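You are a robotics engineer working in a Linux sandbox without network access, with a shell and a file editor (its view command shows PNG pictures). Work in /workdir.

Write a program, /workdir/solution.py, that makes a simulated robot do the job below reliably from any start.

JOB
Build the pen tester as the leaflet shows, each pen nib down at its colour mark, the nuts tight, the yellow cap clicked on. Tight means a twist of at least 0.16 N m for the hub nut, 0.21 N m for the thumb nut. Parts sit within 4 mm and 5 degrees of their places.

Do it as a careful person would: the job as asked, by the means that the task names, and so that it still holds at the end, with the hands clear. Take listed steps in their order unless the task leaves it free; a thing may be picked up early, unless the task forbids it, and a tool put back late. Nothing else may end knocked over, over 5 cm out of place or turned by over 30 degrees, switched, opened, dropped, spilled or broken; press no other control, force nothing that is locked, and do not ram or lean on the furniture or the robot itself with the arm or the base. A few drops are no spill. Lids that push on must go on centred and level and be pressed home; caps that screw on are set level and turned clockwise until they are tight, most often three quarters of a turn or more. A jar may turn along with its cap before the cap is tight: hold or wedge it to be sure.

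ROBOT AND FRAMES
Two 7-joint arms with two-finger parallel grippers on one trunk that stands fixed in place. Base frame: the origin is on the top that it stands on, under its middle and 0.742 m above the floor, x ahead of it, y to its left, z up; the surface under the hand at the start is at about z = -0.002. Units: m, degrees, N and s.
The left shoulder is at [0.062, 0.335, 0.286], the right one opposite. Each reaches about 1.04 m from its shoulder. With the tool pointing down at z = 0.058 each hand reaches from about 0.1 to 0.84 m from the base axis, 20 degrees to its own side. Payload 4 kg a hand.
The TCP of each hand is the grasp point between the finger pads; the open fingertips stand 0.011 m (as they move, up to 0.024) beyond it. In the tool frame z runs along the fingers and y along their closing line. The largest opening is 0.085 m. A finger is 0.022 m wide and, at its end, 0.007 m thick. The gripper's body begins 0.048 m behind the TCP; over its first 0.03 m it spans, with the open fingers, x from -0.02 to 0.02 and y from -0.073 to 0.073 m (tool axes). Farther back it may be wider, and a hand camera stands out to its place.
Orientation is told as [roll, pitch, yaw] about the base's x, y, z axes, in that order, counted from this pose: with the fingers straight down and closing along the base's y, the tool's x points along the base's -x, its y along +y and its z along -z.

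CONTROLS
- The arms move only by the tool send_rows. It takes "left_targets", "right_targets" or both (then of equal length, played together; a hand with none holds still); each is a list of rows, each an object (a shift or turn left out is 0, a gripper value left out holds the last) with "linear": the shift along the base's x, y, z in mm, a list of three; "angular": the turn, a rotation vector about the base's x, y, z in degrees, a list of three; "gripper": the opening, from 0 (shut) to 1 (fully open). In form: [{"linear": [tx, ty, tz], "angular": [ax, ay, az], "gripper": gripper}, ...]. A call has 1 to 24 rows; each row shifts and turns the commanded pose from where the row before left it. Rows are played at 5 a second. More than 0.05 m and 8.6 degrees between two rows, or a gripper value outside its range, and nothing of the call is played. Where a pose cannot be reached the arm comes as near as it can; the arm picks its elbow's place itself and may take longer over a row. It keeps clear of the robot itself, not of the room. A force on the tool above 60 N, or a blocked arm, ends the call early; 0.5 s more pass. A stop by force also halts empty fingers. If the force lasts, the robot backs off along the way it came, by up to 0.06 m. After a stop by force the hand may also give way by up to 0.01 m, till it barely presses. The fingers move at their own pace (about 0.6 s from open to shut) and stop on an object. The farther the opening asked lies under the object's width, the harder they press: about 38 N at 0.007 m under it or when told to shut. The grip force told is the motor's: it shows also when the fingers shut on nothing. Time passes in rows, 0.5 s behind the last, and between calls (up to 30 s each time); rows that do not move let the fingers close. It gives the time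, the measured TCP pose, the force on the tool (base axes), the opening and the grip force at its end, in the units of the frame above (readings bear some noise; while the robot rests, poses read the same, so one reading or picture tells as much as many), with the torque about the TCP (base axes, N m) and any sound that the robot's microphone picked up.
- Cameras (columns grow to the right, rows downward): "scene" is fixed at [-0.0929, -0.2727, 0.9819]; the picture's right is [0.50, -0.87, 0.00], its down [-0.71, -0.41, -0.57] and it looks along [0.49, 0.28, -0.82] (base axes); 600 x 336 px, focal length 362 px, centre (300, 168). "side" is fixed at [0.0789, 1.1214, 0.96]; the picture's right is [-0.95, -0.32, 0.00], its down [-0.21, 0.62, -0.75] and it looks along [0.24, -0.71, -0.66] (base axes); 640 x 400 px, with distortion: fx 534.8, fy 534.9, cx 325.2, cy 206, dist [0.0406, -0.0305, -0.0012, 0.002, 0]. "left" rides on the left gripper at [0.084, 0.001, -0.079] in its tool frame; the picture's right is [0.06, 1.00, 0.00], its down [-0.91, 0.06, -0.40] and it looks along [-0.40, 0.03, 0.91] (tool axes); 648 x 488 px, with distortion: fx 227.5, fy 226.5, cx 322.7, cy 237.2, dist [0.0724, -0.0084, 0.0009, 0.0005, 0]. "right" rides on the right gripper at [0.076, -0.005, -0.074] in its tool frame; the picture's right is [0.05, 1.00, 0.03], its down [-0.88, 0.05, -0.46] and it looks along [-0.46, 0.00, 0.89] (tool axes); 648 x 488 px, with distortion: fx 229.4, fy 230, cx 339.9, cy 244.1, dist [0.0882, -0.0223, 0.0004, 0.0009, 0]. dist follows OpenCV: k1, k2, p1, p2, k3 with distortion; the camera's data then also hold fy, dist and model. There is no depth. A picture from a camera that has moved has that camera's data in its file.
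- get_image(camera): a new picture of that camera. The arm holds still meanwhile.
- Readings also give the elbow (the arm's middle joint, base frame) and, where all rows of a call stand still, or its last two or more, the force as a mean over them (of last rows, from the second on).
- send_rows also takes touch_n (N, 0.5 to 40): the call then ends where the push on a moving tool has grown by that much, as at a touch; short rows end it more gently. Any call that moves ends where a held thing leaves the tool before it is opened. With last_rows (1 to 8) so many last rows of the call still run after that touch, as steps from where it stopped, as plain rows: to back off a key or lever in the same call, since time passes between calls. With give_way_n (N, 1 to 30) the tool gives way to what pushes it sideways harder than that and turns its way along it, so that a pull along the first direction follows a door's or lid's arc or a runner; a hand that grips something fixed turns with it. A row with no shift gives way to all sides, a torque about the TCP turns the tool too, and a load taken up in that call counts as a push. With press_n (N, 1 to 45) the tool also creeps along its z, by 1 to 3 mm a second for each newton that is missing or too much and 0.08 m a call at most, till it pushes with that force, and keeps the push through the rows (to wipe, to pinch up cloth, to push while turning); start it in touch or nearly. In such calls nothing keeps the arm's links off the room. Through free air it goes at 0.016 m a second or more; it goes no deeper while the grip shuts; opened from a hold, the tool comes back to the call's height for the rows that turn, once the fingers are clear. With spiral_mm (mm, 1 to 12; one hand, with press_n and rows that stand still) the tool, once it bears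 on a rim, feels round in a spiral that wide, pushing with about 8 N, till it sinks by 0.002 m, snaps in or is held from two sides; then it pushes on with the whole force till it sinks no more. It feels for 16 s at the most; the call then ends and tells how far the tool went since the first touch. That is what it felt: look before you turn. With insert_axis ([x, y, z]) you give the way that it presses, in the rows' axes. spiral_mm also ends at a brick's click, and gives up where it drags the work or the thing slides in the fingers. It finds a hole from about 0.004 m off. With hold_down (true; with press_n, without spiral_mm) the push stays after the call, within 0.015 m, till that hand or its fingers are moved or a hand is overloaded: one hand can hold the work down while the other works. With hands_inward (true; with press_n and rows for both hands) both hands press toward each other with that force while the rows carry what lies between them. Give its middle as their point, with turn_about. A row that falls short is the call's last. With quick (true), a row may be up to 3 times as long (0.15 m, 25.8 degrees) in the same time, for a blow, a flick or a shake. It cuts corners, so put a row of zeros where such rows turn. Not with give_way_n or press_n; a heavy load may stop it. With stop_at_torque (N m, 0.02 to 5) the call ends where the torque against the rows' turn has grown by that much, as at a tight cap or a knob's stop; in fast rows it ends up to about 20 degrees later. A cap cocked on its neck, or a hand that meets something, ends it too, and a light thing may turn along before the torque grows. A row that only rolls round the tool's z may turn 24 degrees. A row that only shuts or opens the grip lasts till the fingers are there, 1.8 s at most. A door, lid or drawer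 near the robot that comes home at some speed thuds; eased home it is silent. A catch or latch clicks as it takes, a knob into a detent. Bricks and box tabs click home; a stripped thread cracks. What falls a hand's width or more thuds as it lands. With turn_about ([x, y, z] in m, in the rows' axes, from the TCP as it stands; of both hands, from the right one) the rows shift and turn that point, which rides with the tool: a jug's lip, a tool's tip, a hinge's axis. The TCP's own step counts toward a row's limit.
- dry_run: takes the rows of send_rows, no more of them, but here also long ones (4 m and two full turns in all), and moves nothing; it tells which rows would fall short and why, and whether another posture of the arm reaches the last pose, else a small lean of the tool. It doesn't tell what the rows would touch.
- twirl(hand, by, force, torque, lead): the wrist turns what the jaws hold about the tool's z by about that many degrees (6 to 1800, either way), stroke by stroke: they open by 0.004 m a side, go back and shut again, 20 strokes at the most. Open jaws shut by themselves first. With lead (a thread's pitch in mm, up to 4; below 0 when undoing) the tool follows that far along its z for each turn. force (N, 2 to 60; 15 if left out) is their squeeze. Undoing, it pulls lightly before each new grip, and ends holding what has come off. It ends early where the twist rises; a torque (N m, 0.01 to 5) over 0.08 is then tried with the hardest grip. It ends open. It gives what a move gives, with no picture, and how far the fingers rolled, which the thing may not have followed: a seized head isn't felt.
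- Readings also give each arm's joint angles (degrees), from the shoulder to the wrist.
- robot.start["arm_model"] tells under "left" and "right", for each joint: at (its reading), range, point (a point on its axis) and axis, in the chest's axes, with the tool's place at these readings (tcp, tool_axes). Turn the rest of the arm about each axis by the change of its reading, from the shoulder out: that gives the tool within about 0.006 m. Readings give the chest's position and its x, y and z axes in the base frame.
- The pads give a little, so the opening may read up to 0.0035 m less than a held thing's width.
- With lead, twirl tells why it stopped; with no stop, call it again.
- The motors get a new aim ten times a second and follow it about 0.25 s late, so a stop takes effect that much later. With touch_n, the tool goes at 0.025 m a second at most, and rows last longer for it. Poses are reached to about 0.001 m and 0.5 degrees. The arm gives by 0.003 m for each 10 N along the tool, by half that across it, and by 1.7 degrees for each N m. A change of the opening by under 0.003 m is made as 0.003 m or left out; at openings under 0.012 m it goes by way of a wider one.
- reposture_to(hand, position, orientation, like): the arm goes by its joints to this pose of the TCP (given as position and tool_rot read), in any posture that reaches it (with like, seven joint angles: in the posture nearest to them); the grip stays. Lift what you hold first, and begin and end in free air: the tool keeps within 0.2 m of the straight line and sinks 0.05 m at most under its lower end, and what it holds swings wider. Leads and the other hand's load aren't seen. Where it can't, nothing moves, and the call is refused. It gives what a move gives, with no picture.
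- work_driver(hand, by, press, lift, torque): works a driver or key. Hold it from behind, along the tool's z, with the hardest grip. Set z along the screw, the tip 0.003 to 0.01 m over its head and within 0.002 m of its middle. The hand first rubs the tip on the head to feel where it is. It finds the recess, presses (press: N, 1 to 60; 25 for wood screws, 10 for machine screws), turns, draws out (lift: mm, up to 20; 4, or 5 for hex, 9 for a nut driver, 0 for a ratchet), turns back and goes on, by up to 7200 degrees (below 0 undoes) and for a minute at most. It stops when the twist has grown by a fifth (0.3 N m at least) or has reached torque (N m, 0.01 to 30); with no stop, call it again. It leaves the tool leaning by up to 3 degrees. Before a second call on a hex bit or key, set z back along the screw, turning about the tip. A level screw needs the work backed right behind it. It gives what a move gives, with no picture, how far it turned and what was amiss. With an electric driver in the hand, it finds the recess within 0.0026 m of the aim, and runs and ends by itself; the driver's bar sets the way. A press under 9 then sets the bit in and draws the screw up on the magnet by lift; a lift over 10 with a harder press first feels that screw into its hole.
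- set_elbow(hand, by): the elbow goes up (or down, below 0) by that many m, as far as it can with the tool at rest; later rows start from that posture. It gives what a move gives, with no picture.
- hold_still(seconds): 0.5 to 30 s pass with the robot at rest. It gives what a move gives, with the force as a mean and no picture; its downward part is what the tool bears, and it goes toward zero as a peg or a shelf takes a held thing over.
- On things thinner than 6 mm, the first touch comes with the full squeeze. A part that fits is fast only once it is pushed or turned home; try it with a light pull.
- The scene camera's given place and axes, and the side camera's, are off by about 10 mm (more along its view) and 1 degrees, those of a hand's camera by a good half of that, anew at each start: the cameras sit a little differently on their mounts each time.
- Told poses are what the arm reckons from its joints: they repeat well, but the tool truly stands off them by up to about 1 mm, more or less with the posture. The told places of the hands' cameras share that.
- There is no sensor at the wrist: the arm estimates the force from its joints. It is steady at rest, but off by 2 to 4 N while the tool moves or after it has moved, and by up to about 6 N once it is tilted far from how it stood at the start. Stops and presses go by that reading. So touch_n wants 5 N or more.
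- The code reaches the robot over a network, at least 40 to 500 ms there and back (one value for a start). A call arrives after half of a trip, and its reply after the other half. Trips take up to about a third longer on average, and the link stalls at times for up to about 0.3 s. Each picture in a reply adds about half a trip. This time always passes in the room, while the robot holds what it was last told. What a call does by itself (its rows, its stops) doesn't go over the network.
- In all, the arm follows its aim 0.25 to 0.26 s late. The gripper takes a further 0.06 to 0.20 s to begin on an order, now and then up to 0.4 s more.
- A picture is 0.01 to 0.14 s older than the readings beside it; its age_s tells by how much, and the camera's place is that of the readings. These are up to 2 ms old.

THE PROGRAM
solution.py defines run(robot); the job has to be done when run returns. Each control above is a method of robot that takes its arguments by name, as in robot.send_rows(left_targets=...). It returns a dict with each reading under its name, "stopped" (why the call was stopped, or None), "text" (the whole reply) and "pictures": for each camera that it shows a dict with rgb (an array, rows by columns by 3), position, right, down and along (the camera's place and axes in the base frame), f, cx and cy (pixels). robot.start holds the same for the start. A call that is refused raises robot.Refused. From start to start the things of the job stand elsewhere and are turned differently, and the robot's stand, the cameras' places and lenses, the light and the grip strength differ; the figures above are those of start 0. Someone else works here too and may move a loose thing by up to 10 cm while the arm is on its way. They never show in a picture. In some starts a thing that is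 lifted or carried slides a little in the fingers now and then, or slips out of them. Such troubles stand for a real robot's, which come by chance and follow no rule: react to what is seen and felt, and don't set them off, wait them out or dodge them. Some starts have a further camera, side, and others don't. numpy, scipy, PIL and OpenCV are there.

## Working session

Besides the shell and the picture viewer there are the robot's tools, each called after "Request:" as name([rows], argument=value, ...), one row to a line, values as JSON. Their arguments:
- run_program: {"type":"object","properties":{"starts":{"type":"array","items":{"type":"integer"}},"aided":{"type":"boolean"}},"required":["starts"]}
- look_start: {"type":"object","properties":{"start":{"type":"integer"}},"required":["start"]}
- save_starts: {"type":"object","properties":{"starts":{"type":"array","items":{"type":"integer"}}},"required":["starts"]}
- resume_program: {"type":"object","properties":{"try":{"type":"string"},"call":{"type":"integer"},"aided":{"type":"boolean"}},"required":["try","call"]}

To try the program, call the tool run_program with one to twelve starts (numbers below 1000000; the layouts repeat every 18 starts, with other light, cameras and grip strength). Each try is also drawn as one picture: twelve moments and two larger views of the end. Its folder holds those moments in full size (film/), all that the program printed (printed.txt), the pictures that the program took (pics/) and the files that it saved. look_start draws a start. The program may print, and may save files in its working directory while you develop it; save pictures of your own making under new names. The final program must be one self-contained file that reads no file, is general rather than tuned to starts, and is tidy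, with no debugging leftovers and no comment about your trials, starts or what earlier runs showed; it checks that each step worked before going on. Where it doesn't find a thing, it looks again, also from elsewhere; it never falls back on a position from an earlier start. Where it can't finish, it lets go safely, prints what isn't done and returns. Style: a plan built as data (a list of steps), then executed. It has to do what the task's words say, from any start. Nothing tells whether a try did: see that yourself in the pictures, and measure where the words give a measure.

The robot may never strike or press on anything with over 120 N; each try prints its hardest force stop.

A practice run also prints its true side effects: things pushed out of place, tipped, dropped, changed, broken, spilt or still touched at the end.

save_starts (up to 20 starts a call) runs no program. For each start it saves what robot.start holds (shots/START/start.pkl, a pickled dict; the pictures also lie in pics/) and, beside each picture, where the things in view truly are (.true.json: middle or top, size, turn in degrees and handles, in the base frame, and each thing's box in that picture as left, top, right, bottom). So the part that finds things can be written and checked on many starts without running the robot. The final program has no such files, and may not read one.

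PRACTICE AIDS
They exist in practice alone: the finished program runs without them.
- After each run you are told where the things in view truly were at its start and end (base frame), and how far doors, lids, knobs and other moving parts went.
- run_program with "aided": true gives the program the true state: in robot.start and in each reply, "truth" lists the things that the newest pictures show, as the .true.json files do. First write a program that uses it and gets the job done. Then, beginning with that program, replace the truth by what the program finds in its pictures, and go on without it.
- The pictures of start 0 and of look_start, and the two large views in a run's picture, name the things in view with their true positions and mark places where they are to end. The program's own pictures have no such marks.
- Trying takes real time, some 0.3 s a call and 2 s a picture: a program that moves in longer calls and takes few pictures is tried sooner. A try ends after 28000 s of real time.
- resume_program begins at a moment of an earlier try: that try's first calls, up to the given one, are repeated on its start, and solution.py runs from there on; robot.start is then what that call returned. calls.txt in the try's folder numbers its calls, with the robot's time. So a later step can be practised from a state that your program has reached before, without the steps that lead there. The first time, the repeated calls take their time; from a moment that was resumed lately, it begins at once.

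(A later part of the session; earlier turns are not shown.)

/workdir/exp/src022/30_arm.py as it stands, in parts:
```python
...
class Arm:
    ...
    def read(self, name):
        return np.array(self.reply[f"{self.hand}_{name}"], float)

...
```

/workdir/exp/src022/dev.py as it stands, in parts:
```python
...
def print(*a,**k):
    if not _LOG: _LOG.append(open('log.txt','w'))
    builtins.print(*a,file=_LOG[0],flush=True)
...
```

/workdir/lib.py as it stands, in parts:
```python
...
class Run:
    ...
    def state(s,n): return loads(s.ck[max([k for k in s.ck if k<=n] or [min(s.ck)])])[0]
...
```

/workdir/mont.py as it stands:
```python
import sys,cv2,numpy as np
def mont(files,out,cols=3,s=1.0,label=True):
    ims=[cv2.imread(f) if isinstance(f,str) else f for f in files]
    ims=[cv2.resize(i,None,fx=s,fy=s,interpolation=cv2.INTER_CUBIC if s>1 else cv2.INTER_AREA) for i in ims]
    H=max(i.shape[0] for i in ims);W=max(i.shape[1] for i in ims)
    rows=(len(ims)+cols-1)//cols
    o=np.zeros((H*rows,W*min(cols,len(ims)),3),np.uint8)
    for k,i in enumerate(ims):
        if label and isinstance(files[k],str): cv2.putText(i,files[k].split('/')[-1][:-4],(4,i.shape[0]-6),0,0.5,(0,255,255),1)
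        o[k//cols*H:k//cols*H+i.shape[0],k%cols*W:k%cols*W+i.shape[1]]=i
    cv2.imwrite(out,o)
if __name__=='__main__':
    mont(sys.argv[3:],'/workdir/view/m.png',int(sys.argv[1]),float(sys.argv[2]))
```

```bash
cd /workdir && python3 - <<'E'
import re,glob
for d in sorted(glob.glob('runs/0[12][0-9]_*')):
    if d[5:8]<'013': continue
    try: L=open(d+'/log.txt').read().split('\n')
    except: continue
    step=''
    for i,l in enumerate(L):
        if l.startswith('====='): step=' '.join(re.findall(r"'([^']*)'",l)[1:2])
        if 'spiral_mm' in l:
            g=[x for x in L[i-5:i] if 'grip' in x]
            print(d[5:],l.split()[0],step,L[i-1].strip(),'->',L[i+1].strip(),g[-1][8:60] if g else '',re.sub(r'.*hand\): ','',l)[:50] if 'hand)' in l else '')
E
python3 - <<'E'
from lib import *
R=Run('022_start60')
for n in R.ns:
    if 535<n<550: print(n,[t['centre'] for t in R.log[n][2].get('truth') or [] if 'bush' in t['name']])
    if 580<n<584: print(n,[(t['name'],t['centre'],t['yaw']) for t in R.log[n][2].get('truth') or [] if 'bush' in t['name'] or 'bridge' in t['name']])
print(R.log[585][2]['stopped']); print(R.log[586][2]['stopped'])
B=R.state(1e9).bench; print(B.scale,B.places['blue mark'].top,B.built['blue mark','bush'].top)
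E
```

```text
013_start3 #132 bearing short 36.6 -> short -0.4 [ 0.9  0.  -0.5] 0.0 ('TRUE', [1.1, -0.3, -0.9], 180 it sank and bears again, or is held from two sides
013_start35 #111 wheel short 36.4 -> short -0.1 [ 0.2  0.  -0. ] 0.2 ('TRUE', [0.0, 0.3, -0.4], 0) it sank and bears again, or is held from two sides
013_start35 #133 plate short 6.3 -> short -1.4 [ 0.2 -0.  -0.7] -0.1 ('TRUE', [-0.4, 0.4, -1.3], 0) it sank and bears again, or is held from two sides
013_start35 #156 cap short 2.2 -> short -5.2 [ 0.3  0.  -0.3] -0.2 ('TRUE', [1.7, 0.2, -0.9], 0) it sank and bears again, or is held from two sides
014_start3 #180 plate short 2.4 -> short 2.1 [-0.1  0.   2.2] 0.0 ('TRUE', [-0.2, -0.0, 2.0], 0) it sank and bears again, or is held from two sides
014_start3 #373 bridge short 6.1 -> short 5.7 [-0.2 -0.   6.4] -0.4 ('TRUE', [-0.4, 0.4, 5.9], 0) 
014_start33 #128 wheel short 31.0 -> short -0.2 [-0.4 -0.  -0.1] -0.2 ('TRUE', [0.8, -0.5, -0.1], 0) it sank and bears again, or is held from two sides
014_start33 #1392 bridge short 14.1 -> short 4.6 [1.  0.  6.6] 0.4 ('TRUE', [1.1, -0.5, 5.7], 0) it sank and bears again, or is held from two sides
014_start33 #1651 thumb nut short 4.4 -> short -0.8 [-0.9  0.   0.3] -0.3  it sank and bears again, or is held from two sides
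014_start33 #1839 bush short 20.7 -> short -0.3 [ 0.1 -0.  -0.5] 1.1 ('TRUE', [-0.6, 0.3, -0.6], 0) it sank and bears again, or is held from two sides
014_start34 #171 wheel short 33.4 -> short -0.2 [-0.6  0.  -0. ] -0.0 ('TRUE', [1.2, 0.2, -0.3], 0) it sank and bears again, or is held from two sides
014_start34 #192 plate short 14.5 -> short -0.2 [-0.4 -0.   0.8] 0.1 ('TRUE', [0.0, 0.9, 1.4], 0) it sank and bears again, or is held from two sides
015_start3 #210 plate short 4.3 -> short -0.1 ('TRUE', [-0.4, 0.5, -1.2], 0) it sank and bears again, or is held from two sides
015_start3 #235 cap short 5.8 -> short -1.5 ('TRUE', [1.2, -0.2, -1.2], 0) it sank and bears again, or is held from two sides
015_start3 #511 thumb nut short 6.0 -> short -0.6  it sank and bears again, or is held from two sides
015_start3 #587 bush short 23.2 -> short -0.5 ('TRUE', [-1.7, 0.5, -1.0], 0) it sank and bears again, or is held from two sides
015_start3 #624 bush short 21.9 -> short 0.3 ('TRUE', [1.9, 0.4, -3.1], 0) it sank and bears again, or is held from two sides
015_start3 #723 weight short 1.7 -> short 1.8 ('TRUE', [0.3, 0.5, -2.1], 0) 
015_start33 #371 thumb nut short 2.2 -> short -2.7  it sank and bears again, or is held from two sides
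015_start33 #477 thumb nut short 4.3 -> short -0.9  it sank and bears again, or is held from two sides
015_start33 #657 bush short 19.9 -> short -1.3 ('TRUE', [0.7, 0.2, 0.2], 0) 
015_start33 #744 weight short 1.7 -> short -0.3 ('TRUE', [0.3, -0.4, -0.0], 0) 
015_start33 #767 weight short 13.7 -> short 10.9 ('TRUE', [-1.2, -0.3, -0.7], 0) 
015_start33 #789 weight short 13.2 -> short 11.4 ('TRUE', [-0.9, -0.5, 0.8], 0) 
015_start34 #306 hub nut short 3.1 -> short 2.5  it sank and bears again, or is held from two sides
015_start34 #467 thumb nut short 2.9 -> short -0.5  
015_start34 #598 thumb nut short 2.8 -> short 2.4  it sank and bears again, or is held from two sides
015_start35 #416 thumb nut short 5.8 -> short -0.4  it sank and bears again, or is held from two sides
015_start35 #634 weight short 2.1 -> short 1.3 ('TRUE', [1.2, -0.4, -0.4], 0) 
015_start35 #655 weight short 3.6 -> short 2.3 ('TRUE', [0.7, -0.1, 1.1], 1) 
015_start35 #675 weight short 2.4 -> short -0.1 ('TRUE', [-0.4, 0.0, -0.3], 0) 
015_start35 #693 weight short 13.4 -> short 0.8 ('TRUE', [0.3, -0.1, -0.4], 4) it sank and bears again, or is held from two sides
015_start35 #964 weight short 28.5 -> short 27.0 ('TRUE', [0.5, -10.3, 27.9], 7) 
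015_start35 #1224 weight short 27.7 -> short 26.7 ('TRUE', [0.0, 0.8, 0.0], 0) 
016_start36 #231 wheel short 33.5 -> short 0.4 ('TRUE', [-0.6, 0.5, 0.2], 0) it sank and bears again, or is held from two sides
016_start36 #281 cap short 5.4 -> short -1.0 ('TRUE', [1.9, 0.9, -0.2], 0) it sank and bears again, or is held from two sides
016_start36 #492 thumb nut short 4.9 -> short 1.4  it sank and bears again, or is held from two sides
016_start36 #577 thumb nut short 5.6 -> short 0.9  it sank and bears again, or is held from two sides
016_start37 #223 bearing short 32.9 -> short -0.3 ('TRUE', [0.4, 0.2, -1.3], 0) it sank and bears again, or is held from two sides
016_start37 #305 cap short 5.6 -> short -1.3 ('TRUE', [1.7, 0.0, -0.8], 0) it sank and bears again, or is held from two sides
016_start37 #652 bush short 20.9 -> short -0.4 ('TRUE', [0.2, -0.0, -0.5], 0) it sank and bears again, or is held from two sides
016_start37 #678 bush short 20.6 -> short -1.2 ('TRUE', [0.3, 0.2, -1.1], 0) it sank and bears again, or is held from two sides
016_start37 #700 bush short 21.8 -> short -0.1 ('TRUE', [1.4, 0.6, 0.4], 0) it sank and bears again, or is held from two sides
016_start38 #634 bush short 23.5 -> short -0.5 ('TRUE', [-0.1, -0.3, -0.4], 0) it sank and bears again, or is held from two sides
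016_start38 #692 red pen short 8.8 -> short 6.3 ('TRUE', [-1.6, 0.8, 9.7], 1) 
016_start40 #384 thumb nut short 4.9 -> short 1.0  it sank and bears again, or is held from two sides
016_start40 #604 bush short 21.1 -> short -2.2 ('TRUE', [0.5, 0.5, -0.8], 0) it sank and bears again, or is held from two sides
016_start40 #623 bush short 21.5 -> short -0.8 ('TRUE', [0.6, 0.7, -0.6], 0) it sank and bears again, or is held from two sides
016_start40 #646 bush short 20.8 -> short -1.3 ('TRUE', [-0.1, -0.6, -0.4], 0) it sank and bears again, or is held from two sides
016_start43 #291 cap short 4.7 -> short -0.9 ('TRUE', [-0.6, -1.2, -0.6], 0) it sank and bears again, or is held from two sides
016_start43 #553 thumb nut short 6.3 -> short 1.8  it sank and bears again, or is held from two sides
017_start41 #140 wheel short 35.1 -> short -0.6 ('TRUE', [-0.0, -0.2, -1.0], 1) it sank and bears again, or is held from two sides
017_start41 #196 cap short 5.1 -> short -1.6 ('TRUE', [1.4, -1.0, -0.6], 0) it sank and bears again, or is held from two sides
017_start41 #486 thumb nut short 5.5 -> short 0.5  
017_start41 #580 bush short 22.6 -> short -1.0 ('TRUE', [1.1, 0.0, -0.5], 0) it sank and bears again, or is held from two sides
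017_start42 #150 wheel short 32.7 -> short -0.2 ('TRUE', [1.1, -0.1, -1.2], 0) it sank and bears again, or is held from two sides
017_start42 #175 plate short 21.0 -> short -0.3 ('TRUE', [0.6, 0.4, -0.9], 0) it sank and bears again, or is held from two sides
017_start44 #579 bush short 22.6 -> short -1.7 ('TRUE', [-0.0, 0.6, -0.7], 0) 
017_start44 #624 bush short 22.3 -> short -1.6 ('TRUE', [-0.3, 0.4, -1.2], 0) it sank and bears again, or is held from two sides
017_start45 #365 thumb nut short 5.5 -> short -1.7  
017_start45 #463 thumb nut short 5.4 -> short -0.3  it sank and bears again, or is held from two sides
017_start46 #159 wheel short 31.6 -> short -1.0 ('TRUE', [1.6, -0.8, -1.2], 0) it sank and bears again, or is held from two sides
017_start46 #197 cap short 4.6 -> short -1.0 ('TRUE', [0.7, -1.0, -0.2], 0) it sank and bears again, or is held from two sides
017_start46 #704 bush short 20.7 -> short -0.3 ('TRUE', [-0.7, 0.2, -0.4], 0) it sank and bears again, or is held from two sides
017_start47 #141 wheel short 35.7 -> short 0.2 ('TRUE', [1.3, -0.3, -0.3], 0) it sank and bears again, or is held from two sides
017_start47 #189 cap short 5.3 -> short -1.3 ('TRUE', [-0.5, -0.4, -0.9], 0) 
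017_start47 #254 hub nut short 3.8 -> short 2.1  
017_start47 #273 hub nut short 4.7 -> short 2.8  
017_start47 #292 hub nut short 3.9 -> short 3.4  it sank and bears again, or is held from two sides
017_start48 #111 bearing short 31.8 -> short -0.5 ('TRUE', [0.1, -0.5, 0.6], 0) it sank and bears again, or is held from two sides
017_start48 #153 wheel short 31.6 -> short -0.6 ('TRUE', [-0.0, 0.1, 0.3], 180) 
017_start48 #203 cap short 4.1 -> short -1.5  it sank and bears again, or is held from two sides
017_start48 #655 bush short 21.4 -> short -0.2  it sank and bears again, or is held from two sides
017_start49 #255 bearing short 31.9 -> short -0.2 ('TRUE', [0.2, 0.1, -0.6], 0) it sank and bears again, or is held from two sides
017_start49 #288 wheel short 31.4 -> short -0.4 ('TRUE', [-1.0, -0.2, -0.8], 1) 
017_start49 #712 bush short 20.6 -> short 0.1 ('TRUE', [-0.1, -0.1, -0.9], 0) it sank and bears again, or is held from two sides
017_start50 #408 thumb nut short 4.0 -> short -0.9  it sank and bears again, or is held from two sides
017_start50 #609 bush short 21.3 -> short -0.2 ('TRUE', [0.1, -0.0, -0.6], 0) it sank and bears again, or is held from two sides
017_start52 #328 cap short 5.5 -> short -0.5 ('TRUE', [0.7, 0.3, -0.6], 0) it sank and bears again, or is held from two sides
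017_start52 #387 hub nut short 5.4 -> short 3.0  it sank and bears again, or is held from two sides
017_start52 #594 thumb nut short 5.8 -> short 2.0  it sank and bears again, or is held from two sides
017_start52 #680 thumb nut short 5.9 -> short 2.2  it sank and bears again, or is held from two sides
018_start42 #320 cap short 6.5 -> short -1.3 ('TRUE', [0.6, 0.8, -0.8], 0) it sank and bears again, or is held from two sides
018_start42 #485 thumb nut short 4.7 -> short -0.9  it sank and bears again, or is held from two sides
018_start42 #560 bush short 21.1 -> short -0.4 ('TRUE', [-0.3, -0.1, -1.0], 0) it sank and bears again, or is held from two sides
018_start42 #683 bush short 21.9 -> short 1.0 ('TRUE', [0.9, -0.6, 0.6], 0) it sank and bears again, or is held from two sides
018_start51 #149 wheel short 31.8 -> short -0.1 ('TRUE', [0.8, 0.3, -0.7], 0) it sank and bears again, or is held from two sides
018_start51 #1279 bush short 20.6 -> short -0.8  it sank and bears again, or is held from two sides
018_start53 #243 wheel short 47.8 -> short 43.3 ('TRUE', [11.2, 0.7, 3.1], 62) 
018_start54 #713 bush short 20.5 -> short -0.5 ('TRUE', [-0.5, -0.4, -0.5], 0) it sank and bears again, or is held from two sides
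018_start54 #751 bush short 18.5 -> short -1.8 ('TRUE', [0.1, -0.1, -3.5], 0) it sank and bears again, or is held from two sides
018_start57 #432 bush short 23.0 -> short -1.5 ('TRUE', [0.7, -1.0, -1.3], 0) 
019_start55 #216 wheel short 33.3 -> short -0.1 ('TRUE', [1.4, 0.3, 0.2], 1) 
019_start55 #332 hub nut short 5.9 -> short 0.2  it sank and bears again, or is held from two sides
019_start56 #225 wheel short 37.5 -> short 1.2 ('TRUE', [1.0, 0.6, 1.1], 0) it sank and bears again, or is held from two sides
019_start56 #307 cap short 5.0 -> short -1.0 ('TRUE', [-0.4, 0.0, -1.2], 0) it sank and bears again, or is held from two sides
019_start56 #882 bush short 25.1 -> short 0.0 ('TRUE', [0.3, 0.3, -0.3], 0) it sank and bears again, or is held from two sides
019_start56 #902 bush short 24.3 -> short 0.1 ('TRUE', [0.2, 0.2, 0.0], 0) it sank and bears again, or is held from two sides
019_start58 #185 wheel short 32.6 -> short 0.1 ('TRUE', [0.8, -0.2, -0.9], 0) 
019_start58 #215 plate short 34.9 -> short -0.0 ('TRUE', [-0.8, -1.3, 0.5], 0) it sank and bears again, or is held from two sides
019_start58 #234 cap short 5.2 -> short -0.7 ('TRUE', [0.8, -2.0, -0.9], 0) it sank and bears again, or is held from two sides
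019_start58 #503 thumb nut short 6.1 -> short 1.6  it sank and bears again, or is held from two sides
019_start58 #557 thumb nut short 5.2 -> short 3.2  
019_start58 #760 bush short 23.6 -> short 0.1 ('TRUE', [2.7, -0.6, -1.4], 0) it sank and bears again, or is held from two sides
019_start59 #149 wheel short 34.9 -> short -0.5 ('TRUE', [0.5, 0.2, -0.8], 0) 
019_start59 #542 thumb nut short 4.3 -> short 1.2  it sank and bears again, or is held from two sides
019_start59 #580 bush short 23.4 -> short -0.4 ('TRUE', [0.8, 0.3, -0.4], 0) it sank and bears again, or is held from two sides
019_start59 #704 bush short 25.5 -> short 21.7 ('TRUE', [-2.0, -0.3, 0.9], 2) 
019_start61 #196 cap short 5.6 -> short -1.1 ('TRUE', [-0.1, 0.8, -0.2], 0) it sank and bears again, or is held from two sides
019_start61 #490 thumb nut short 5.8 -> short 1.4  it sank and bears again, or is held from two sides
019_start61 #870 blue pen short 81.4 -> short 80.3 ('TRUE', [8.1, 1.1, -0.7], 6) 
019_start61 #893 blue pen short 81.6 -> short 1.8 ('TRUE', [6.5, 0.6, -0.3], 3) 
019_start62 #313 hub nut short 5.7 -> short 0.8  it sank and bears again, or is held from two sides
019_start62 #449 bridge short 9.6 -> short -0.8  it sank and bears again, or is held from two sides
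019_start62 #475 thumb nut short 5.5 -> short 0.5  it sank and bears again, or is held from two sides
019_start62 #635 bush short 23.4 -> short 0.1  it sank and bears again, or is held from two sides
019_start65 #307 hub nut short 3.7 -> short 2.5  
019_start65 #463 thumb nut short 5.9 -> short 2.5  it sank and bears again, or is held from two sides
019_start65 #483 thumb nut short 3.9 -> short 2.5  
019_start65 #609 thumb nut short 4.0 -> short 3.8  it sank and bears again, or is held from two sides
019_start65 #811 bush short 25.1 -> short 1.5 ('TRUE', [1.1, -0.7, 0.1], 1) it sank and bears again, or is held from two sides
019_start68 #126 wheel short 32.4 -> short 0.0 ('TRUE', [0.8, -0.3, -0.9], 0) it sank and bears again, or is held from two sides
019_start68 #429 bush short 21.6 -> short -0.4 ('TRUE', [-0.1, -0.1, -1.0], 0) it sank and bears again, or is held from two sides
020_start72 #199 cap short 4.9 -> short -1.2 ('TRUE', [1.5, 1.0, -0.6], 0) it sank and bears again, or is held from two sides
020_start72 #414 thumb nut short 3.2 -> short -0.6  it sank and bears again, or is held from two sides
020_start72 #497 thumb nut short 3.5 -> short -1.1  it sank and bears again, or is held from two sides
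020_start72 #624 bush short 21.2 -> short -0.8 ('TRUE', [-0.4, -0.5, -1.4], 0) it sank and bears again, or is held from two sides
020_start73 #171 plate short 35.2 -> short -0.5 ('TRUE', [0.9, -0.3, -0.7], 0) it sank and bears again, or is held from two sides
020_start73 #193 cap short 5.8 -> short -1.0 ('TRUE', [1.8, -0.5, -0.6], 0) it sank and bears again, or is held from two sides
020_start74 #221 wheel short 35.8 -> short -1.1 ('TRUE', [0.2, -0.1, -0.0], 0) 
020_start74 #676 bush short 23.2 -> short -1.5 ('TRUE', [-0.2, 0.5, -0.4], 0) it sank and bears again, or is held from two sides
020_start75 #553 bush short 23.1 -> short -0.7 ('TRUE', [-0.0, 0.2, 0.4], 0) it sank and bears again, or is held from two sides
020_start76 #138 wheel short 37.4 -> short 3.7 ('TRUE', [-0.9, -0.0, 3.6], 0) it sank and bears again, or is held from two sides
020_start76 #225 hub nut short 3.5 -> short 1.1  it sank and bears again, or is held from two sides
020_start76 #384 thumb nut short 4.7 -> short 0.7  it sank and bears again, or is held from two sides
020_start76 #584 bush short 21.0 -> short 0.1 ('TRUE', [-0.1, -0.1, -0.9], 0) it sank and bears again, or is held from two sides
020_start77 #600 bush short 22.6 -> short -0.4 ('TRUE', [-0.0, -0.4, -0.9], 0) 
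020_start78 #156 wheel short 32.2 -> short -0.4 ('TRUE', [1.2, -0.2, -0.1], 0) it sank and bears again, or is held from two sides
020_start82 #492 thumb nut short 4.5 -> short -0.5  it sank and bears again, or is held from two sides
020_start82 #653 bush short 21.2 -> short 0.6 ('TRUE', [1.4, 0.3, 0.1], 0) it sank and bears again, or is held from two sides
020_start84 #187 cap short 5.1 -> short -1.0 ('TRUE', [-0.2, 0.5, -0.4], 0) it sank and bears again, or is held from two sides
020_start84 #520 bush short 21.2 -> short -0.0 ('TRUE', [-0.1, 0.2, -0.9], 0) it sank and bears again, or is held from two sides
020_start84 #568 bush short 20.9 -> short -0.1 ('TRUE', [1.5, -0.7, -1.1], 0) 
020_start84 #588 bush short 20.5 -> short -0.6 ('TRUE', [1.2, 0.1, -0.4], 0) 
021_start78 #479 thumb nut short 4.0 -> short -1.1  it sank and bears again, or is held from two sides
021_start78 #813 bush short 22.2 -> short 13.0 ('TRUE', [0.6, -0.0, -0.0], 0) it sank and bears again, or is held from two sides
021_start78 #838 bush short 21.1 -> short -0.6 ('TRUE', [0.5, -0.6, -0.9], 0) it sank and bears again, or is held from two sides
021_start79 #183 cap short 5.3 -> short -1.1 ('TRUE', [-1.5, 0.2, -1.1], 0) it sank and bears again, or is held from two sides
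021_start79 #538 bush short 23.5 -> short -0.4 ('TRUE', [1.2, -0.4, -0.2], 0) it sank and bears again, or is held from two sides
021_start79 #558 bush short 23.1 -> short -0.1 ('TRUE', [0.8, 0.5, -0.3], 0) it sank and bears again, or is held from two sides
021_start87 #210 cap short 5.1 -> short -0.8 ('TRUE', [0.5, 0.4, -0.2], 0) it sank and bears again, or is held from two sides
021_start87 #511 thumb nut short 4.1 -> short -1.1  it sank and bears again, or is held from two sides
021_start87 #643 bush short 21.3 -> short -0.2 ('TRUE', [-1.2, -0.1, -0.7], 0) it sank and bears again, or is held from two sides
021_start89 #559 bush short 23.7 -> short -0.7 ('TRUE', [0.6, 0.2, -0.7], 0) it sank and bears again, or is held from two sides
022_start60 #185 cap short 4.5 -> short -1.5 ('TRUE', [-0.4, 0.5, -0.6], 0) it sank and bears again, or is held from two sides
022_start60 #586 bush short 21.2 -> short 14.6 ('TRUE', [0.1, -0.3, -0.3], 0) it sank and bears again, or is held from two sides
022_start60 #610 bush short 20.5 -> short -1.7 ('TRUE', [0.4, -0.2, -0.4], 0) it sank and bears again, or is held from two sides
022_start69 #148 wheel short 32.0 -> short -0.3 ('TRUE', [0.1, 0.5, -0.3], 0) it sank and bears again, or is held from two sides
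022_start71 #555 bush short 23.5 -> short -0.6 ('TRUE', [-0.3, -0.2, -0.6], 0) it sank and bears again, or is held from two sides
022_start90 #184 cap short 4.6 -> short -1.2 ('TRUE', [-1.0, 0.1, -0.3], 0) 
022_start90 #375 bridge short 5.7 -> short -1.9 ('TRUE', [0.4, -0.4, -0.9], 0) 
022_start90 #578 bush short 21.8 -> short -0.3 ('TRUE', [0.7, 0.8, -0.2], 0) it sank and bears again, or is held from two sides
022_start90 #597 bush short 21.4 -> short -0.7 ('TRUE', [0.1, 0.4, 0.1], 0) it sank and bears again, or is held from two sides
022_start90 #617 bush short 21.0 -> short -0.4 ('TRUE', [0.4, 0.4, -0.8], 0) it sank and bears again, or is held from two sides
022_start91 #205 cap short 4.9 -> short -1.3 ('TRUE', [-0.1, -0.0, -0.8], 0) it sank and bears again, or is held from two sides
022_start91 #392 thumb nut short 3.5 -> short -1.9  
022_start91 #571 bush short 22.0 -> short -0.5 ('TRUE', [-1.4, -0.6, -0.3], 0) it sank and bears again, or is held from two sides
022_start92 #204 hub nut short 4.4 -> short -0.4  
022_start92 #1072 bush short 23.5 -> short -0.4 ('TRUE', [0.3, -0.6, -0.6], 0) it sank and bears again, or is held from two sides
022_start92 #1093 bush short 23.3 -> short -1.8 ('TRUE', [-1.0, -0.4, -0.3], 0) it sank and bears again, or is held from two sides
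022_start93 #212 cap short 6.7 -> short -0.7 ('TRUE', [0.2, -0.3, 0.6], 0) it sank and bears again, or is held from two sides
022_start93 #532 bush short 23.9 -> short -0.3 ('TRUE', [0.8, -0.1, -0.5], 0) it sank and bears again, or is held from two sides
022_start95 #169 wheel short 35.3 -> short -0.3 ('TRUE', [-0.2, 0.8, -0.8], 1) it sank and bears again, or is held from two sides
022_start95 #211 cap short 5.9 -> short -0.8 ('TRUE', [0.8, -0.3, -0.9], 0) it sank and bears again, or is held from two sides
537 [[0.277, 0.057, 0.012], [0.295, 0.669, 0.012], [0.224, 0.386, 0.012]]
539 [[0.277, 0.057, 0.012], [0.295, 0.669, 0.012], [0.224, 0.386, 0.012]]
545 [[0.277, 0.057, 0.012], [0.295, 0.669, 0.012], [0.208, 0.474, 0.012]]
547 [[0.277, 0.057, 0.012], [0.295, 0.669, 0.012], [0.208, 0.474, 0.012]]
581 [('pen bridge', [0.357, 0.28, 0.107], -96.0), ('guide bush', [0.295, 0.272, 0.171], 82.0), ('guide bush', [0.295, 0.669, 0.012], 115.0), ('guide bush', [0.351, 0.223, 0.106], 167.0)]
583 [('pen bridge', [0.357, 0.28, 0.107], -96.0), ('guide bush', [0.36, 0.317, 0.141], 82.0), ('guide bush', [0.295, 0.669, 0.012], 115.0), ('guide bush', [0.351, 0.223, 0.106], 167.0)]
stopped in row 5 (left hand): the force on the tool changed by as much as was asked; the commanded pose now lies on the row's line, as far along as the tool got
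stopped in row 5 (left hand): it sank and bears again, or is held from two sides; the commanded pose is now the measured one
0.9603331960550118 [0.3608 0.3173 0.1122] [0.361  0.3172 0.1218]
```

```bash
cd /workdir && cat src/10_geometry.py src/30_arm.py; cat mk.sh
```

```text
# ---------------------------------------------------------------------------
# Geometry. A pose is [x, y, z, yaw, tilt]: the TCP's place, the hand's turn
# about the vertical and its lean about the closing line (camera up if > 0).
# ---------------------------------------------------------------------------

def unit(v):
    return v / np.maximum(np.linalg.norm(v, axis=-1, keepdims=True), 1e-12)


def wrap(degrees):
    return (degrees + 180.0) % 360.0 - 180.0


def heading(degrees):
    a = np.radians(degrees)
    return np.stack([np.cos(a), np.sin(a), np.zeros_like(a)], -1)


def bearing(v):
    return np.degrees(np.arctan2(v[..., 1], v[..., 0]))


def turned(yaw, tilt=0.0):
    return Rotation.from_euler("ZY", [yaw, tilt], degrees=True).as_matrix()


def tool_axes(poses):
    ahead, tilt = heading(poses[..., 3]), np.radians(poses[..., 4:5])
    return np.stack([np.sin(tilt) * UP - np.cos(tilt) * ahead, heading(poses[..., 3] + 90),
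                     -np.cos(tilt) * UP - np.sin(tilt) * ahead], -1)


def pose_for(point, in_tool, yaw, tilt=0.0):
    """The pose(s) that bring a point of the tool frame to a point of the room."""
    yaw, tilt = np.broadcast_arrays(np.asarray(yaw, float), np.asarray(tilt, float))
    poses = np.stack([0 * yaw, 0 * yaw, 0 * yaw, yaw, tilt], -1)
    poses[..., :3] = point - np.einsum("...ij,...j->...i", tool_axes(poses), in_tool)
    return poses


def shifted(poses, by):
    poses = np.array(poses, float)
    poses[..., :3] += by
    return poses


def backed(poses, by):
    """The pose(s) drawn back along the fingers."""
    return shifted(poses, -by * tool_axes(poses)[..., 2])


def tip_depth(opening):
    """How far the fingertips stand beyond the TCP at this opening."""
    return 0.0245 - KNUCKLE + math.sqrt(KNUCKLE ** 2 - (opening / 2 - 0.0055) ** 2)


def posture(hand, poses):
    """Elbow-up joint angles, elbow and wrist places, and degrees left to the joints' ends."""
    axes = tool_axes(poses)
    wrist = poses[..., :3] - WRIST_TO_TCP * axes[..., 2]
    reach = wrist - SHOULDER[hand]
    cosine = ((reach ** 2).sum(-1) - UPPER_ARM ** 2 - FOREARM ** 2) / (2 * UPPER_ARM * FOREARM)
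    q4 = np.arccos(np.clip(cosine, -1, 1))
    q2 = (np.arctan2(np.hypot(reach[..., 0], reach[..., 1]), reach[..., 2])
          - np.arctan2(FOREARM * np.sin(q4), UPPER_ARM + FOREARM * np.cos(q4)))
    out, across = heading(bearing(reach)), heading(bearing(reach) + 90)
    elbow = SHOULDER[hand] + UPPER_ARM * (np.sin(q2)[..., None] * out + np.cos(q2)[..., None] * UP)
    along = unit(wrist - elbow)
    m = np.stack([np.cross(across, along), across, along], -2) @ axes
    flip = np.where(m[..., 0, 2] < 0, -1.0, 1.0)
    q5 = SIDE[hand] * np.arctan2(flip * m[..., 1, 2], flip * m[..., 0, 2])
    q6 = flip * np.arccos(np.clip(m[..., 2, 2], -1, 1))
    q7 = SIDE[hand] * np.arctan2(-flip * m[..., 2, 1], flip * m[..., 2, 0])
    q1 = -SIDE[hand] * np.radians(bearing(reach))
    q = np.degrees(np.stack([q1, q2, 0 * q2, q4, q5, q6, q7], -1))
    return q, elbow, wrist, np.minimum(q - JOINT_LOW, JOINT_HIGH - q).min(-1)


def hand_balls(opening):
    """Balls [x, y, z, radius] in the tool frame that fill the gripper, its camera and the wrist."""
    opening = min(opening, FULL_OPENING)
    inner, tip = opening / 2, tip_depth(opening)
    half = [(x, inner + 0.0035, tip - 0.0035, 0.0037) for x in (-0.008, -0.003, 0.003, 0.008)]
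    half += [(x, inner + 0.0063, tip - back, 0.0066)
             for x in (-0.0055, 0.0055) for back in (0.011, 0.020, 0.029, 0.038)]
    for x in (-0.006, 0.006):
        half += [(x, inner + 0.021, tip - 0.050, 0.011), (1.7 * x, inner + 0.004, tip - 0.052, 0.010)]
    half += [(0, inner / 2 + 0.040, tip - 0.072, 0.015), (0, 0.056, tip - 0.093, 0.016),
             (0, 0.018, -0.069, 0.021), (-0.044, 0.008, -0.097, 0.017), (0.060, 0.028, -0.152, 0.023)]
    middle = [(0, 0, -back, 0.042) for back in (0.12, 0.16, 0.20, 0.25)]
    middle += [(0, 0, -0.305, 0.056), (0.081, 0, -0.099, 0.026), (0.055, 0, -0.116, 0.012)]
    return np.array(half + [(x, -y, z, r) for x, y, z, r in half] + middle)


def arm_balls(hand, poses, balls):
    """Centres (pose, ball, 3) and radii of the tool's balls and of the arm's links."""
    poses = np.atleast_2d(poses)
    _, elbow, wrist, _ = posture(hand, poses)
    along = np.linspace(0, 0.24, 5)[:, None]
    centres = [poses[:, None, :3] + balls[:, :3] @ tool_axes(poses).transpose(0, 2, 1)]
    centres += [elbow[:, None] + along * unit(end - elbow)[:, None] for end in (wrist, SHOULDER[hand])]
    return np.concatenate(centres, 1), np.concatenate([balls[:, 3], np.tile(np.linspace(0.1, 0.058, 5), 2)])


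def swayed_balls(hand, pose, joints, balls):
    """Centres and radii of the tool's balls while the joints go from these angles to the pose's elbow-up ones."""
    side = SIDE[hand]
    q = np.linspace(joints, posture(hand, pose)[0], 21) * [-side, 1, side, 1, side, 1, side]
    upper = Rotation.from_euler("ZY", q[:, :2], degrees=True)
    fore = upper * Rotation.from_euler("ZY", q[:, 2:4], degrees=True)
    tool = fore * Rotation.from_euler("ZYZ", q[:, 4:] + [0, 0, 180], degrees=True)
    path = upper.apply(UPPER_ARM * UP) + fore.apply(FOREARM * UP) + tool.apply(WRIST_TO_TCP * UP)
    path += pose[:3] - np.linspace(path[0], path[-1], len(path))
    return path[:, None] + balls[:, :3] @ tool.inv().as_matrix(), balls[:, 3]


class Solid:
    """A box whose upright edges are rounded by `radius`; with no width it is a cylinder."""

    def __init__(self, centre, half, radius=0.0, axes=None):
        self.centre, self.half, self.radius = np.array(centre, float), np.array(half, float), radius
        self.axes = np.eye(3) if axes is None else axes

    @classmethod
    def rod(cls, a, b, radius):
        a, b = np.array(a, float), np.array(b, float)
        axes = turned(bearing(b - a), math.degrees(math.acos(np.clip(unit(b - a)[2], -1, 1))))
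        return cls((a + b) / 2, (0, 0, np.linalg.norm(b - a) / 2), radius, axes)

    def distance(self, points):
        q = np.abs((points - self.centre) @ self.axes) - self.half
        side = (np.hypot(np.maximum(q[..., 0], 0), np.maximum(q[..., 1], 0))
                + np.minimum(np.maximum(q[..., 0], q[..., 1]), 0) - self.radius)
        return (np.hypot(np.maximum(side, 0), np.maximum(q[..., 2], 0))
                + np.minimum(np.maximum(side, q[..., 2]), 0))

    @property
    def ceiling(self):
        return self.centre[2] + np.abs(self.axes[2]) @ self.half + self.radius * np.hypot(*self.axes[2, :2])


def clearance(centres, radii, solids, far=0.08):
    """The least gap between each row of balls and the solids, `far` at the most."""
    gap = np.full(centres.shape[:-2], far)
    flat = centres.reshape(-1, *centres.shape[-2:])
    middle = flat.mean(0)
    spread = np.linalg.norm(flat - middle, axis=-1).max(0) + radii
    for solid in solids:
        near = solid.distance(middle) - spread < far
        if near.any():
            gap = np.minimum(gap, (solid.distance(centres[..., near, :]) - radii[near]).min(-1))
    return gap


def elbow_room(hand, poses, solids):
    """How far the elbow may stray at any of these poses."""
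    elbows = posture(hand, poses)[1]
    return np.clip(min([np.inf, *(solid.distance(elbows).min() for solid in solids)]) - 0.07, 0.04, 0.2)


def waiting_arm(hand):
    """About where the upper arm stands while its hand waits at the side."""
    return Solid.rod(SHOULDER[hand] + 0.04 * UP, SHOULDER[hand] + [0, -0.1 * SIDE[hand], 0.45], 0.06)


def stand_solids():
    """The robot's own fixed parts: the mast and the two arms' feet."""
    solids = [Solid.rod((0, 0, -0.01), (0, 0, 0.05), 0.054), Solid.rod((0, 0, 0.05), (0, 0, 0.09), 0.046),
              Solid((-0.02, 0, 0.103), (0.087, 0.025, 0.019), 0.006),
              Solid.rod((0, 0, 0.1), (-0.15, 0, 0.73), 0.02), Solid.rod((-0.13, 0, 0.73), (-0.13, 0, 1.1), 0.09)]
    for x, y, z in SHOULDER.values():
        solids += [Solid.rod((x, y, 0), (x, y, z + 0.05), 0.052), Solid((x, y, 0), (0.053, 0.053, 0.004)),
                   Solid((x - 0.04, y, 0.06), (0.025, 0.03, 0.06))]
    return solids


# ---------------------------------------------------------------------------
# Moving one arm
# ---------------------------------------------------------------------------

class Setback(Exception):
    """An action did not work; the step may be tried again."""


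class Impasse(Setback):
    """Something stands in the job's way that another try will hardly mend."""


class Refusal(Setback):
    """The robot refused a call, and nothing moved."""


def straight(a, b, step=0.015, turn=6.0):
    """Poses on the straight way from a (left out) to b."""
    way = np.array(b, float) - a
    way[3] = wrap(way[3])
    count = max(1, math.ceil(max(np.linalg.norm(way[:3]) / step, np.linalg.norm(way[3:]) / turn)))
    return a + np.linspace(0, 1, count + 1)[1:, None] * way


def to_polar(hand, pose):
    """A pose as seen from the shoulder: bearing, radius, height, the wrist's twist and tilt."""
    out = pose[:3] - SHOULDER[hand]
    twist = wrap(pose[3] - bearing(out) - 180)
    joint = -SIDE[hand] * posture(hand, pose)[0][6]
    return np.array([bearing(out), np.hypot(*out[:2]), pose[2], joint + wrap(twist - joint), pose[4]])


def from_polar(hand, polar):
    poses = np.array(polar, float)
    poses[..., 3] = wrap(poses[..., 3] + poses[..., 0] + 180)
    poses[..., :2] = (SHOULDER[hand] + poses[..., 1:2] * heading(poses[..., 0]))[..., :2]
    return poses


def swing(hand, stops, fineness=1):
    """Poses through the given polar stops, close enough together to be played as rows."""
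    poses = []
    for a, b in itertools.pairwise(np.array(stops, float)):
        way = b - a
        length = math.hypot(math.radians(way[0]) * max(a[1], b[1]), way[1], way[2])
        turn = max(math.hypot(way[0] + way[3], way[4]), abs(way[0]), abs(way[3]))
        count = max(not poses, math.ceil(fineness * max(length / 0.035, turn / 8.0) - 1e-6))
        poses.append(from_polar(hand, a + np.linspace(0, 1, count + 1)[1:, None] * way))
    return np.concatenate(poses)


class Way:
    """The search for a route of one arm from one pose to another."""

    SPAN = np.array([40, 0.2, 0.2, 90, 25])

    def __init__(self, hand, start, goal, balls, solids):
        self.hand, self.balls, self.solids, self.ends = hand, balls, solids, np.array([start, goal])
        self.first, self.last = to_polar(hand, start), to_polar(hand, goal)
        self.end_gaps = clearance(*arm_balls(hand, self.ends, balls), solids)
        self.least_slack = min(0.0, posture(hand, self.ends)[3].min()) - 1.0

    def clear(self, stops, share):
        """Whether the stops can be passed with that share of the travel gap, or less near a tight end."""
        poses = swing(self.hand, stops, 3)
        if posture(self.hand, poses)[3].min() < self.least_slack:
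            return False
        away = np.linalg.norm((poses[:, None] - self.ends)[..., :3], axis=-1)
        near_ends = self.end_gaps - (1 - 0.8 * share) * np.abs(self.end_gaps) + 0.1 * share * away - 0.0005
        gaps = clearance(*arm_balls(self.hand, poses, self.balls), self.solids, TRAVEL_GAP)
        return (gaps >= np.minimum(share * TRAVEL_GAP, near_ends.min(1))).all()

    def plain(self, lowest):
        """The lowest clear route that goes up, across at `lowest` or higher, and down."""
        for share, height in itertools.product((1.0, 0.5), np.arange(lowest, max(0.47, lowest + 0.01), 0.03)):
            up, over = (np.array([*p[:2], max(p[2], height), *p[3:]]) for p in (self.first, self.last))
            vias = [[], [[*up[:3], *over[3:]]], [[*over[:3], *up[3:]]]]
            vias += [[[p[0], radius, *p[2:4], 0] for p in (up, over)] for radius in (0.3, 0.42) if share < 1]
            for via in vias:
                if self.clear(stops := [self.first, up, *via, over, self.last], share):
                    return swing(self.hand, stops)
        return None

    def winding(self):
        """A route out of tight corners, from two random trees that grow toward each other."""
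        rng, trees = np.random.default_rng(0), ([[self.first]], [[self.last]])

        def nearest(tree, stop):
            return tree[np.linalg.norm(([path[-1] for path in tree] - stop) / self.SPAN, axis=1).argmin()]

        for side in 800 * (0, 1):
            aim = rng.uniform(np.minimum(self.first, self.last) - self.SPAN,
                              np.maximum(self.first, self.last) + self.SPAN)
            path = nearest(trees[side], aim)
            stop = path[-1] + self.SPAN * unit((aim - path[-1]) / self.SPAN * (rng.random(5) < 0.6)) * rng.uniform(0.05, 0.6)
            if self.clear([path[-1], stop], 0.5):
                trees[side].append([*path, stop])
                rest = nearest(trees[1 - side], stop)
                if self.clear([stop, rest[-1]], 0.5):
                    return swing(self.hand, self.shortened([*path, stop, *rest[::-1]][::1 - 2 * side]))
        return None

    def shortened(self, stops):
        if len(stops) < 3:
            return stops
        skip = next((n for n in range(len(stops) - 1, 1, -1) if self.clear([stops[0], stops[n]], 0.5)), 1)
        return [stops[0], *self.shortened(stops[skip:])]


class Arm:
    """One arm. `pose` is where it was last told to be, `held` the part in its fingers, in the tool frame."""

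    def __init__(self, robot, hand):
        self.robot, self.hand, self.reply = robot, hand, robot.start
        self.camera_fix, self.table_tone = np.zeros(6), np.zeros(3, np.float32)
        self.held, self.heard = None, []
        self.resync()

    def read(self, name):
        return np.array(self.reply[f"{self.hand}_{name}"], float)

    @property
    def position(self):
        return self.read("position")

    @property
    def axes(self):
        return Rotation.from_euler("xyz", self.read("tool_rot"), degrees=True).as_matrix() @ TOOL_DOWN

    @property
    def opening(self):
        return float(self.read("grip_width"))

    def balls(self):
        return np.concatenate([hand_balls(self.opening), *([self.held.balls()] if self.held else [])])

    def to_room(self, part):
        return part.put(self.position + self.axes @ part.top, self.axes @ part.axes)

    def to_tool(self, part):
        return part.put((part.top - self.position) @ self.axes, self.axes.T @ part.axes)

    def spans(self, width):
        """Whether the fingers stand as they do on a part of that width."""
        return -0.0045 < self.opening - width < 0.003

    def resync(self):
        """Take the measured pose for the commanded one, as after a call that stopped by itself."""
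        _, tilt, yaw = self.read("tool_rot")
        self.pose, self.aim_axes = np.array([*self.position, yaw, tilt]), self.axes

    def call(self, name, **arguments):
        try:
            self.reply = getattr(self.robot, name)(**arguments)
        except self.robot.Refused as refusal:
            raise Refusal(f"{name} was refused: {refusal}") from None
        self.heard.append(str(self.reply.get("heard")))
        if self.held and self.opening < self.held.width - 0.005:
            self.resync()
            raise Setback(f"the {self.held.kind} slipped out of the fingers")

    def send(self, rows, **options):
        self.call("send_rows", **{f"{self.hand}_targets": rows}, **options)

    def rows_to(self, poses):
        """Rows in whole tenths of a millimetre, which is as finely as the robot takes them."""
        places = (1000 * np.concatenate([self.pose[None, :3], poses[:, :3]])).round(1)
        rows, aim = [], Rotation.from_matrix(self.aim_axes)
        for shift, axes in zip(np.diff(places, axis=0), tool_axes(poses)):
            turn = (Rotation.from_matrix(axes) * aim.inv()).as_rotvec(degrees=True).round(2)
            aim = Rotation.from_rotvec(turn, degrees=True) * aim
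            rows.append({"linear": shift.round(1).tolist(), "angular": turn.tolist()})
        return rows

    def play(self, poses, opening=None, **options):
        """Go through the poses. False if the arm was stopped or fell short."""
        for first in range(0, len(poses), 24):
            part = poses[first:first + 24]
            rows = self.rows_to(part)
            if opening is not None and first == 0:
                rows[0]["gripper"] = min(1.0, opening / FULL_OPENING)
            self.send(rows, **options)
            if not self.arrived(part[-1]):
                return False
        return True

    def arrived(self, pose):
        if self.reply["stopped"] or np.linalg.norm(self.position - pose[:3]) > 0.006:
            self.resync()
            return False
        self.pose, self.aim_axes = pose.copy(), tool_axes(pose)
        return True

    def line(self, pose, step=0.015, **options):
        return self.play(straight(self.pose, pose, step), **options)

    def glide(self, pose, step=0.01):
        """Go straight to a pose in free air, where the measured pose shows what is commanded."""
        self.line(pose, step)
        self.resync()

    def set_opening(self, opening):
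        self.send([{"gripper": min(1.0, opening / FULL_OPENING)}])

    def press(self, force, **options):
        self.send([{}] * 5, press_n=force, insert_axis=[0.0, 0.0, -1.0], **options)
        self.resync()

    def let_go(self, width):
        self.held = None
        self.set_opening(max(self.opening + 0.004, width + 0.01))
        self.glide(backed(self.pose, APPROACH))

    def raise_elbow(self, solids, leeway):
        """Turning swings the elbow out. Past the leeway, put it back up if the hand has room to sway meanwhile."""
        (joints, elbow, _, slack), now = posture(self.hand, self.pose), self.read("joint angles")
        if slack <= 0 or (np.abs(joints - now).max() < 30 and np.linalg.norm(elbow - self.read("elbow")) < leeway):
            return
        gaps = clearance(*swayed_balls(self.hand, self.pose, now, self.balls()), solids)
        if gaps.min() > np.clip(0.7 * gaps[0], 0.007, 0.015):
            with contextlib.suppress(Refusal):
                self.call("reposture_to", hand=self.hand, position=self.pose[:3].tolist(), like=joints.tolist(),
                          orientation=[0.0, float(self.pose[4]), float(wrap(self.pose[3]))])
                if not self.arrived(self.pose):
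                    raise Setback("the arm was stopped on its way")

    def follow(self, route, solids, opening=None):
        """Go along a route in legs so short that the elbow cannot stray into anything."""
        route = np.array([self.pose, *route])
        room = elbow_room(self.hand, route, solids)
        turns = np.abs(wrap(np.diff(posture(self.hand, route)[0][:, [0, 6]], axis=0))).sum(1).cumsum()
        legs = math.ceil(ELBOW_STRAY * turns[-1] / (0.7 * room) + 1e-6)
        for leg in filter(len, np.split(route, 1 + np.searchsorted(turns, np.arange(1, legs) * turns[-1] / legs))):
            self.raise_elbow(solids, room - ELBOW_STRAY * turns[-1] / legs)
            if not self.play(leg, opening):
                raise Setback("the arm was stopped on its way")
            if np.linalg.norm(self.position - self.pose[:3]) > 0.002:
                self.resync()
        self.raise_elbow(solids, room)

    def picture(self):
        view = View(self.robot.get_image(camera=self.hand)["pictures"][self.hand], self); view.n = REC.n; return view  # DEV
        return View(self.robot.get_image(camera=self.hand)["pictures"][self.hand], self)


#!/bin/bash
cd /workdir; cat src/[0-9]*.py "$@" src/dev.py > solution.py; python3 -m py_compile solution.py; rm -rf __pycache__
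```

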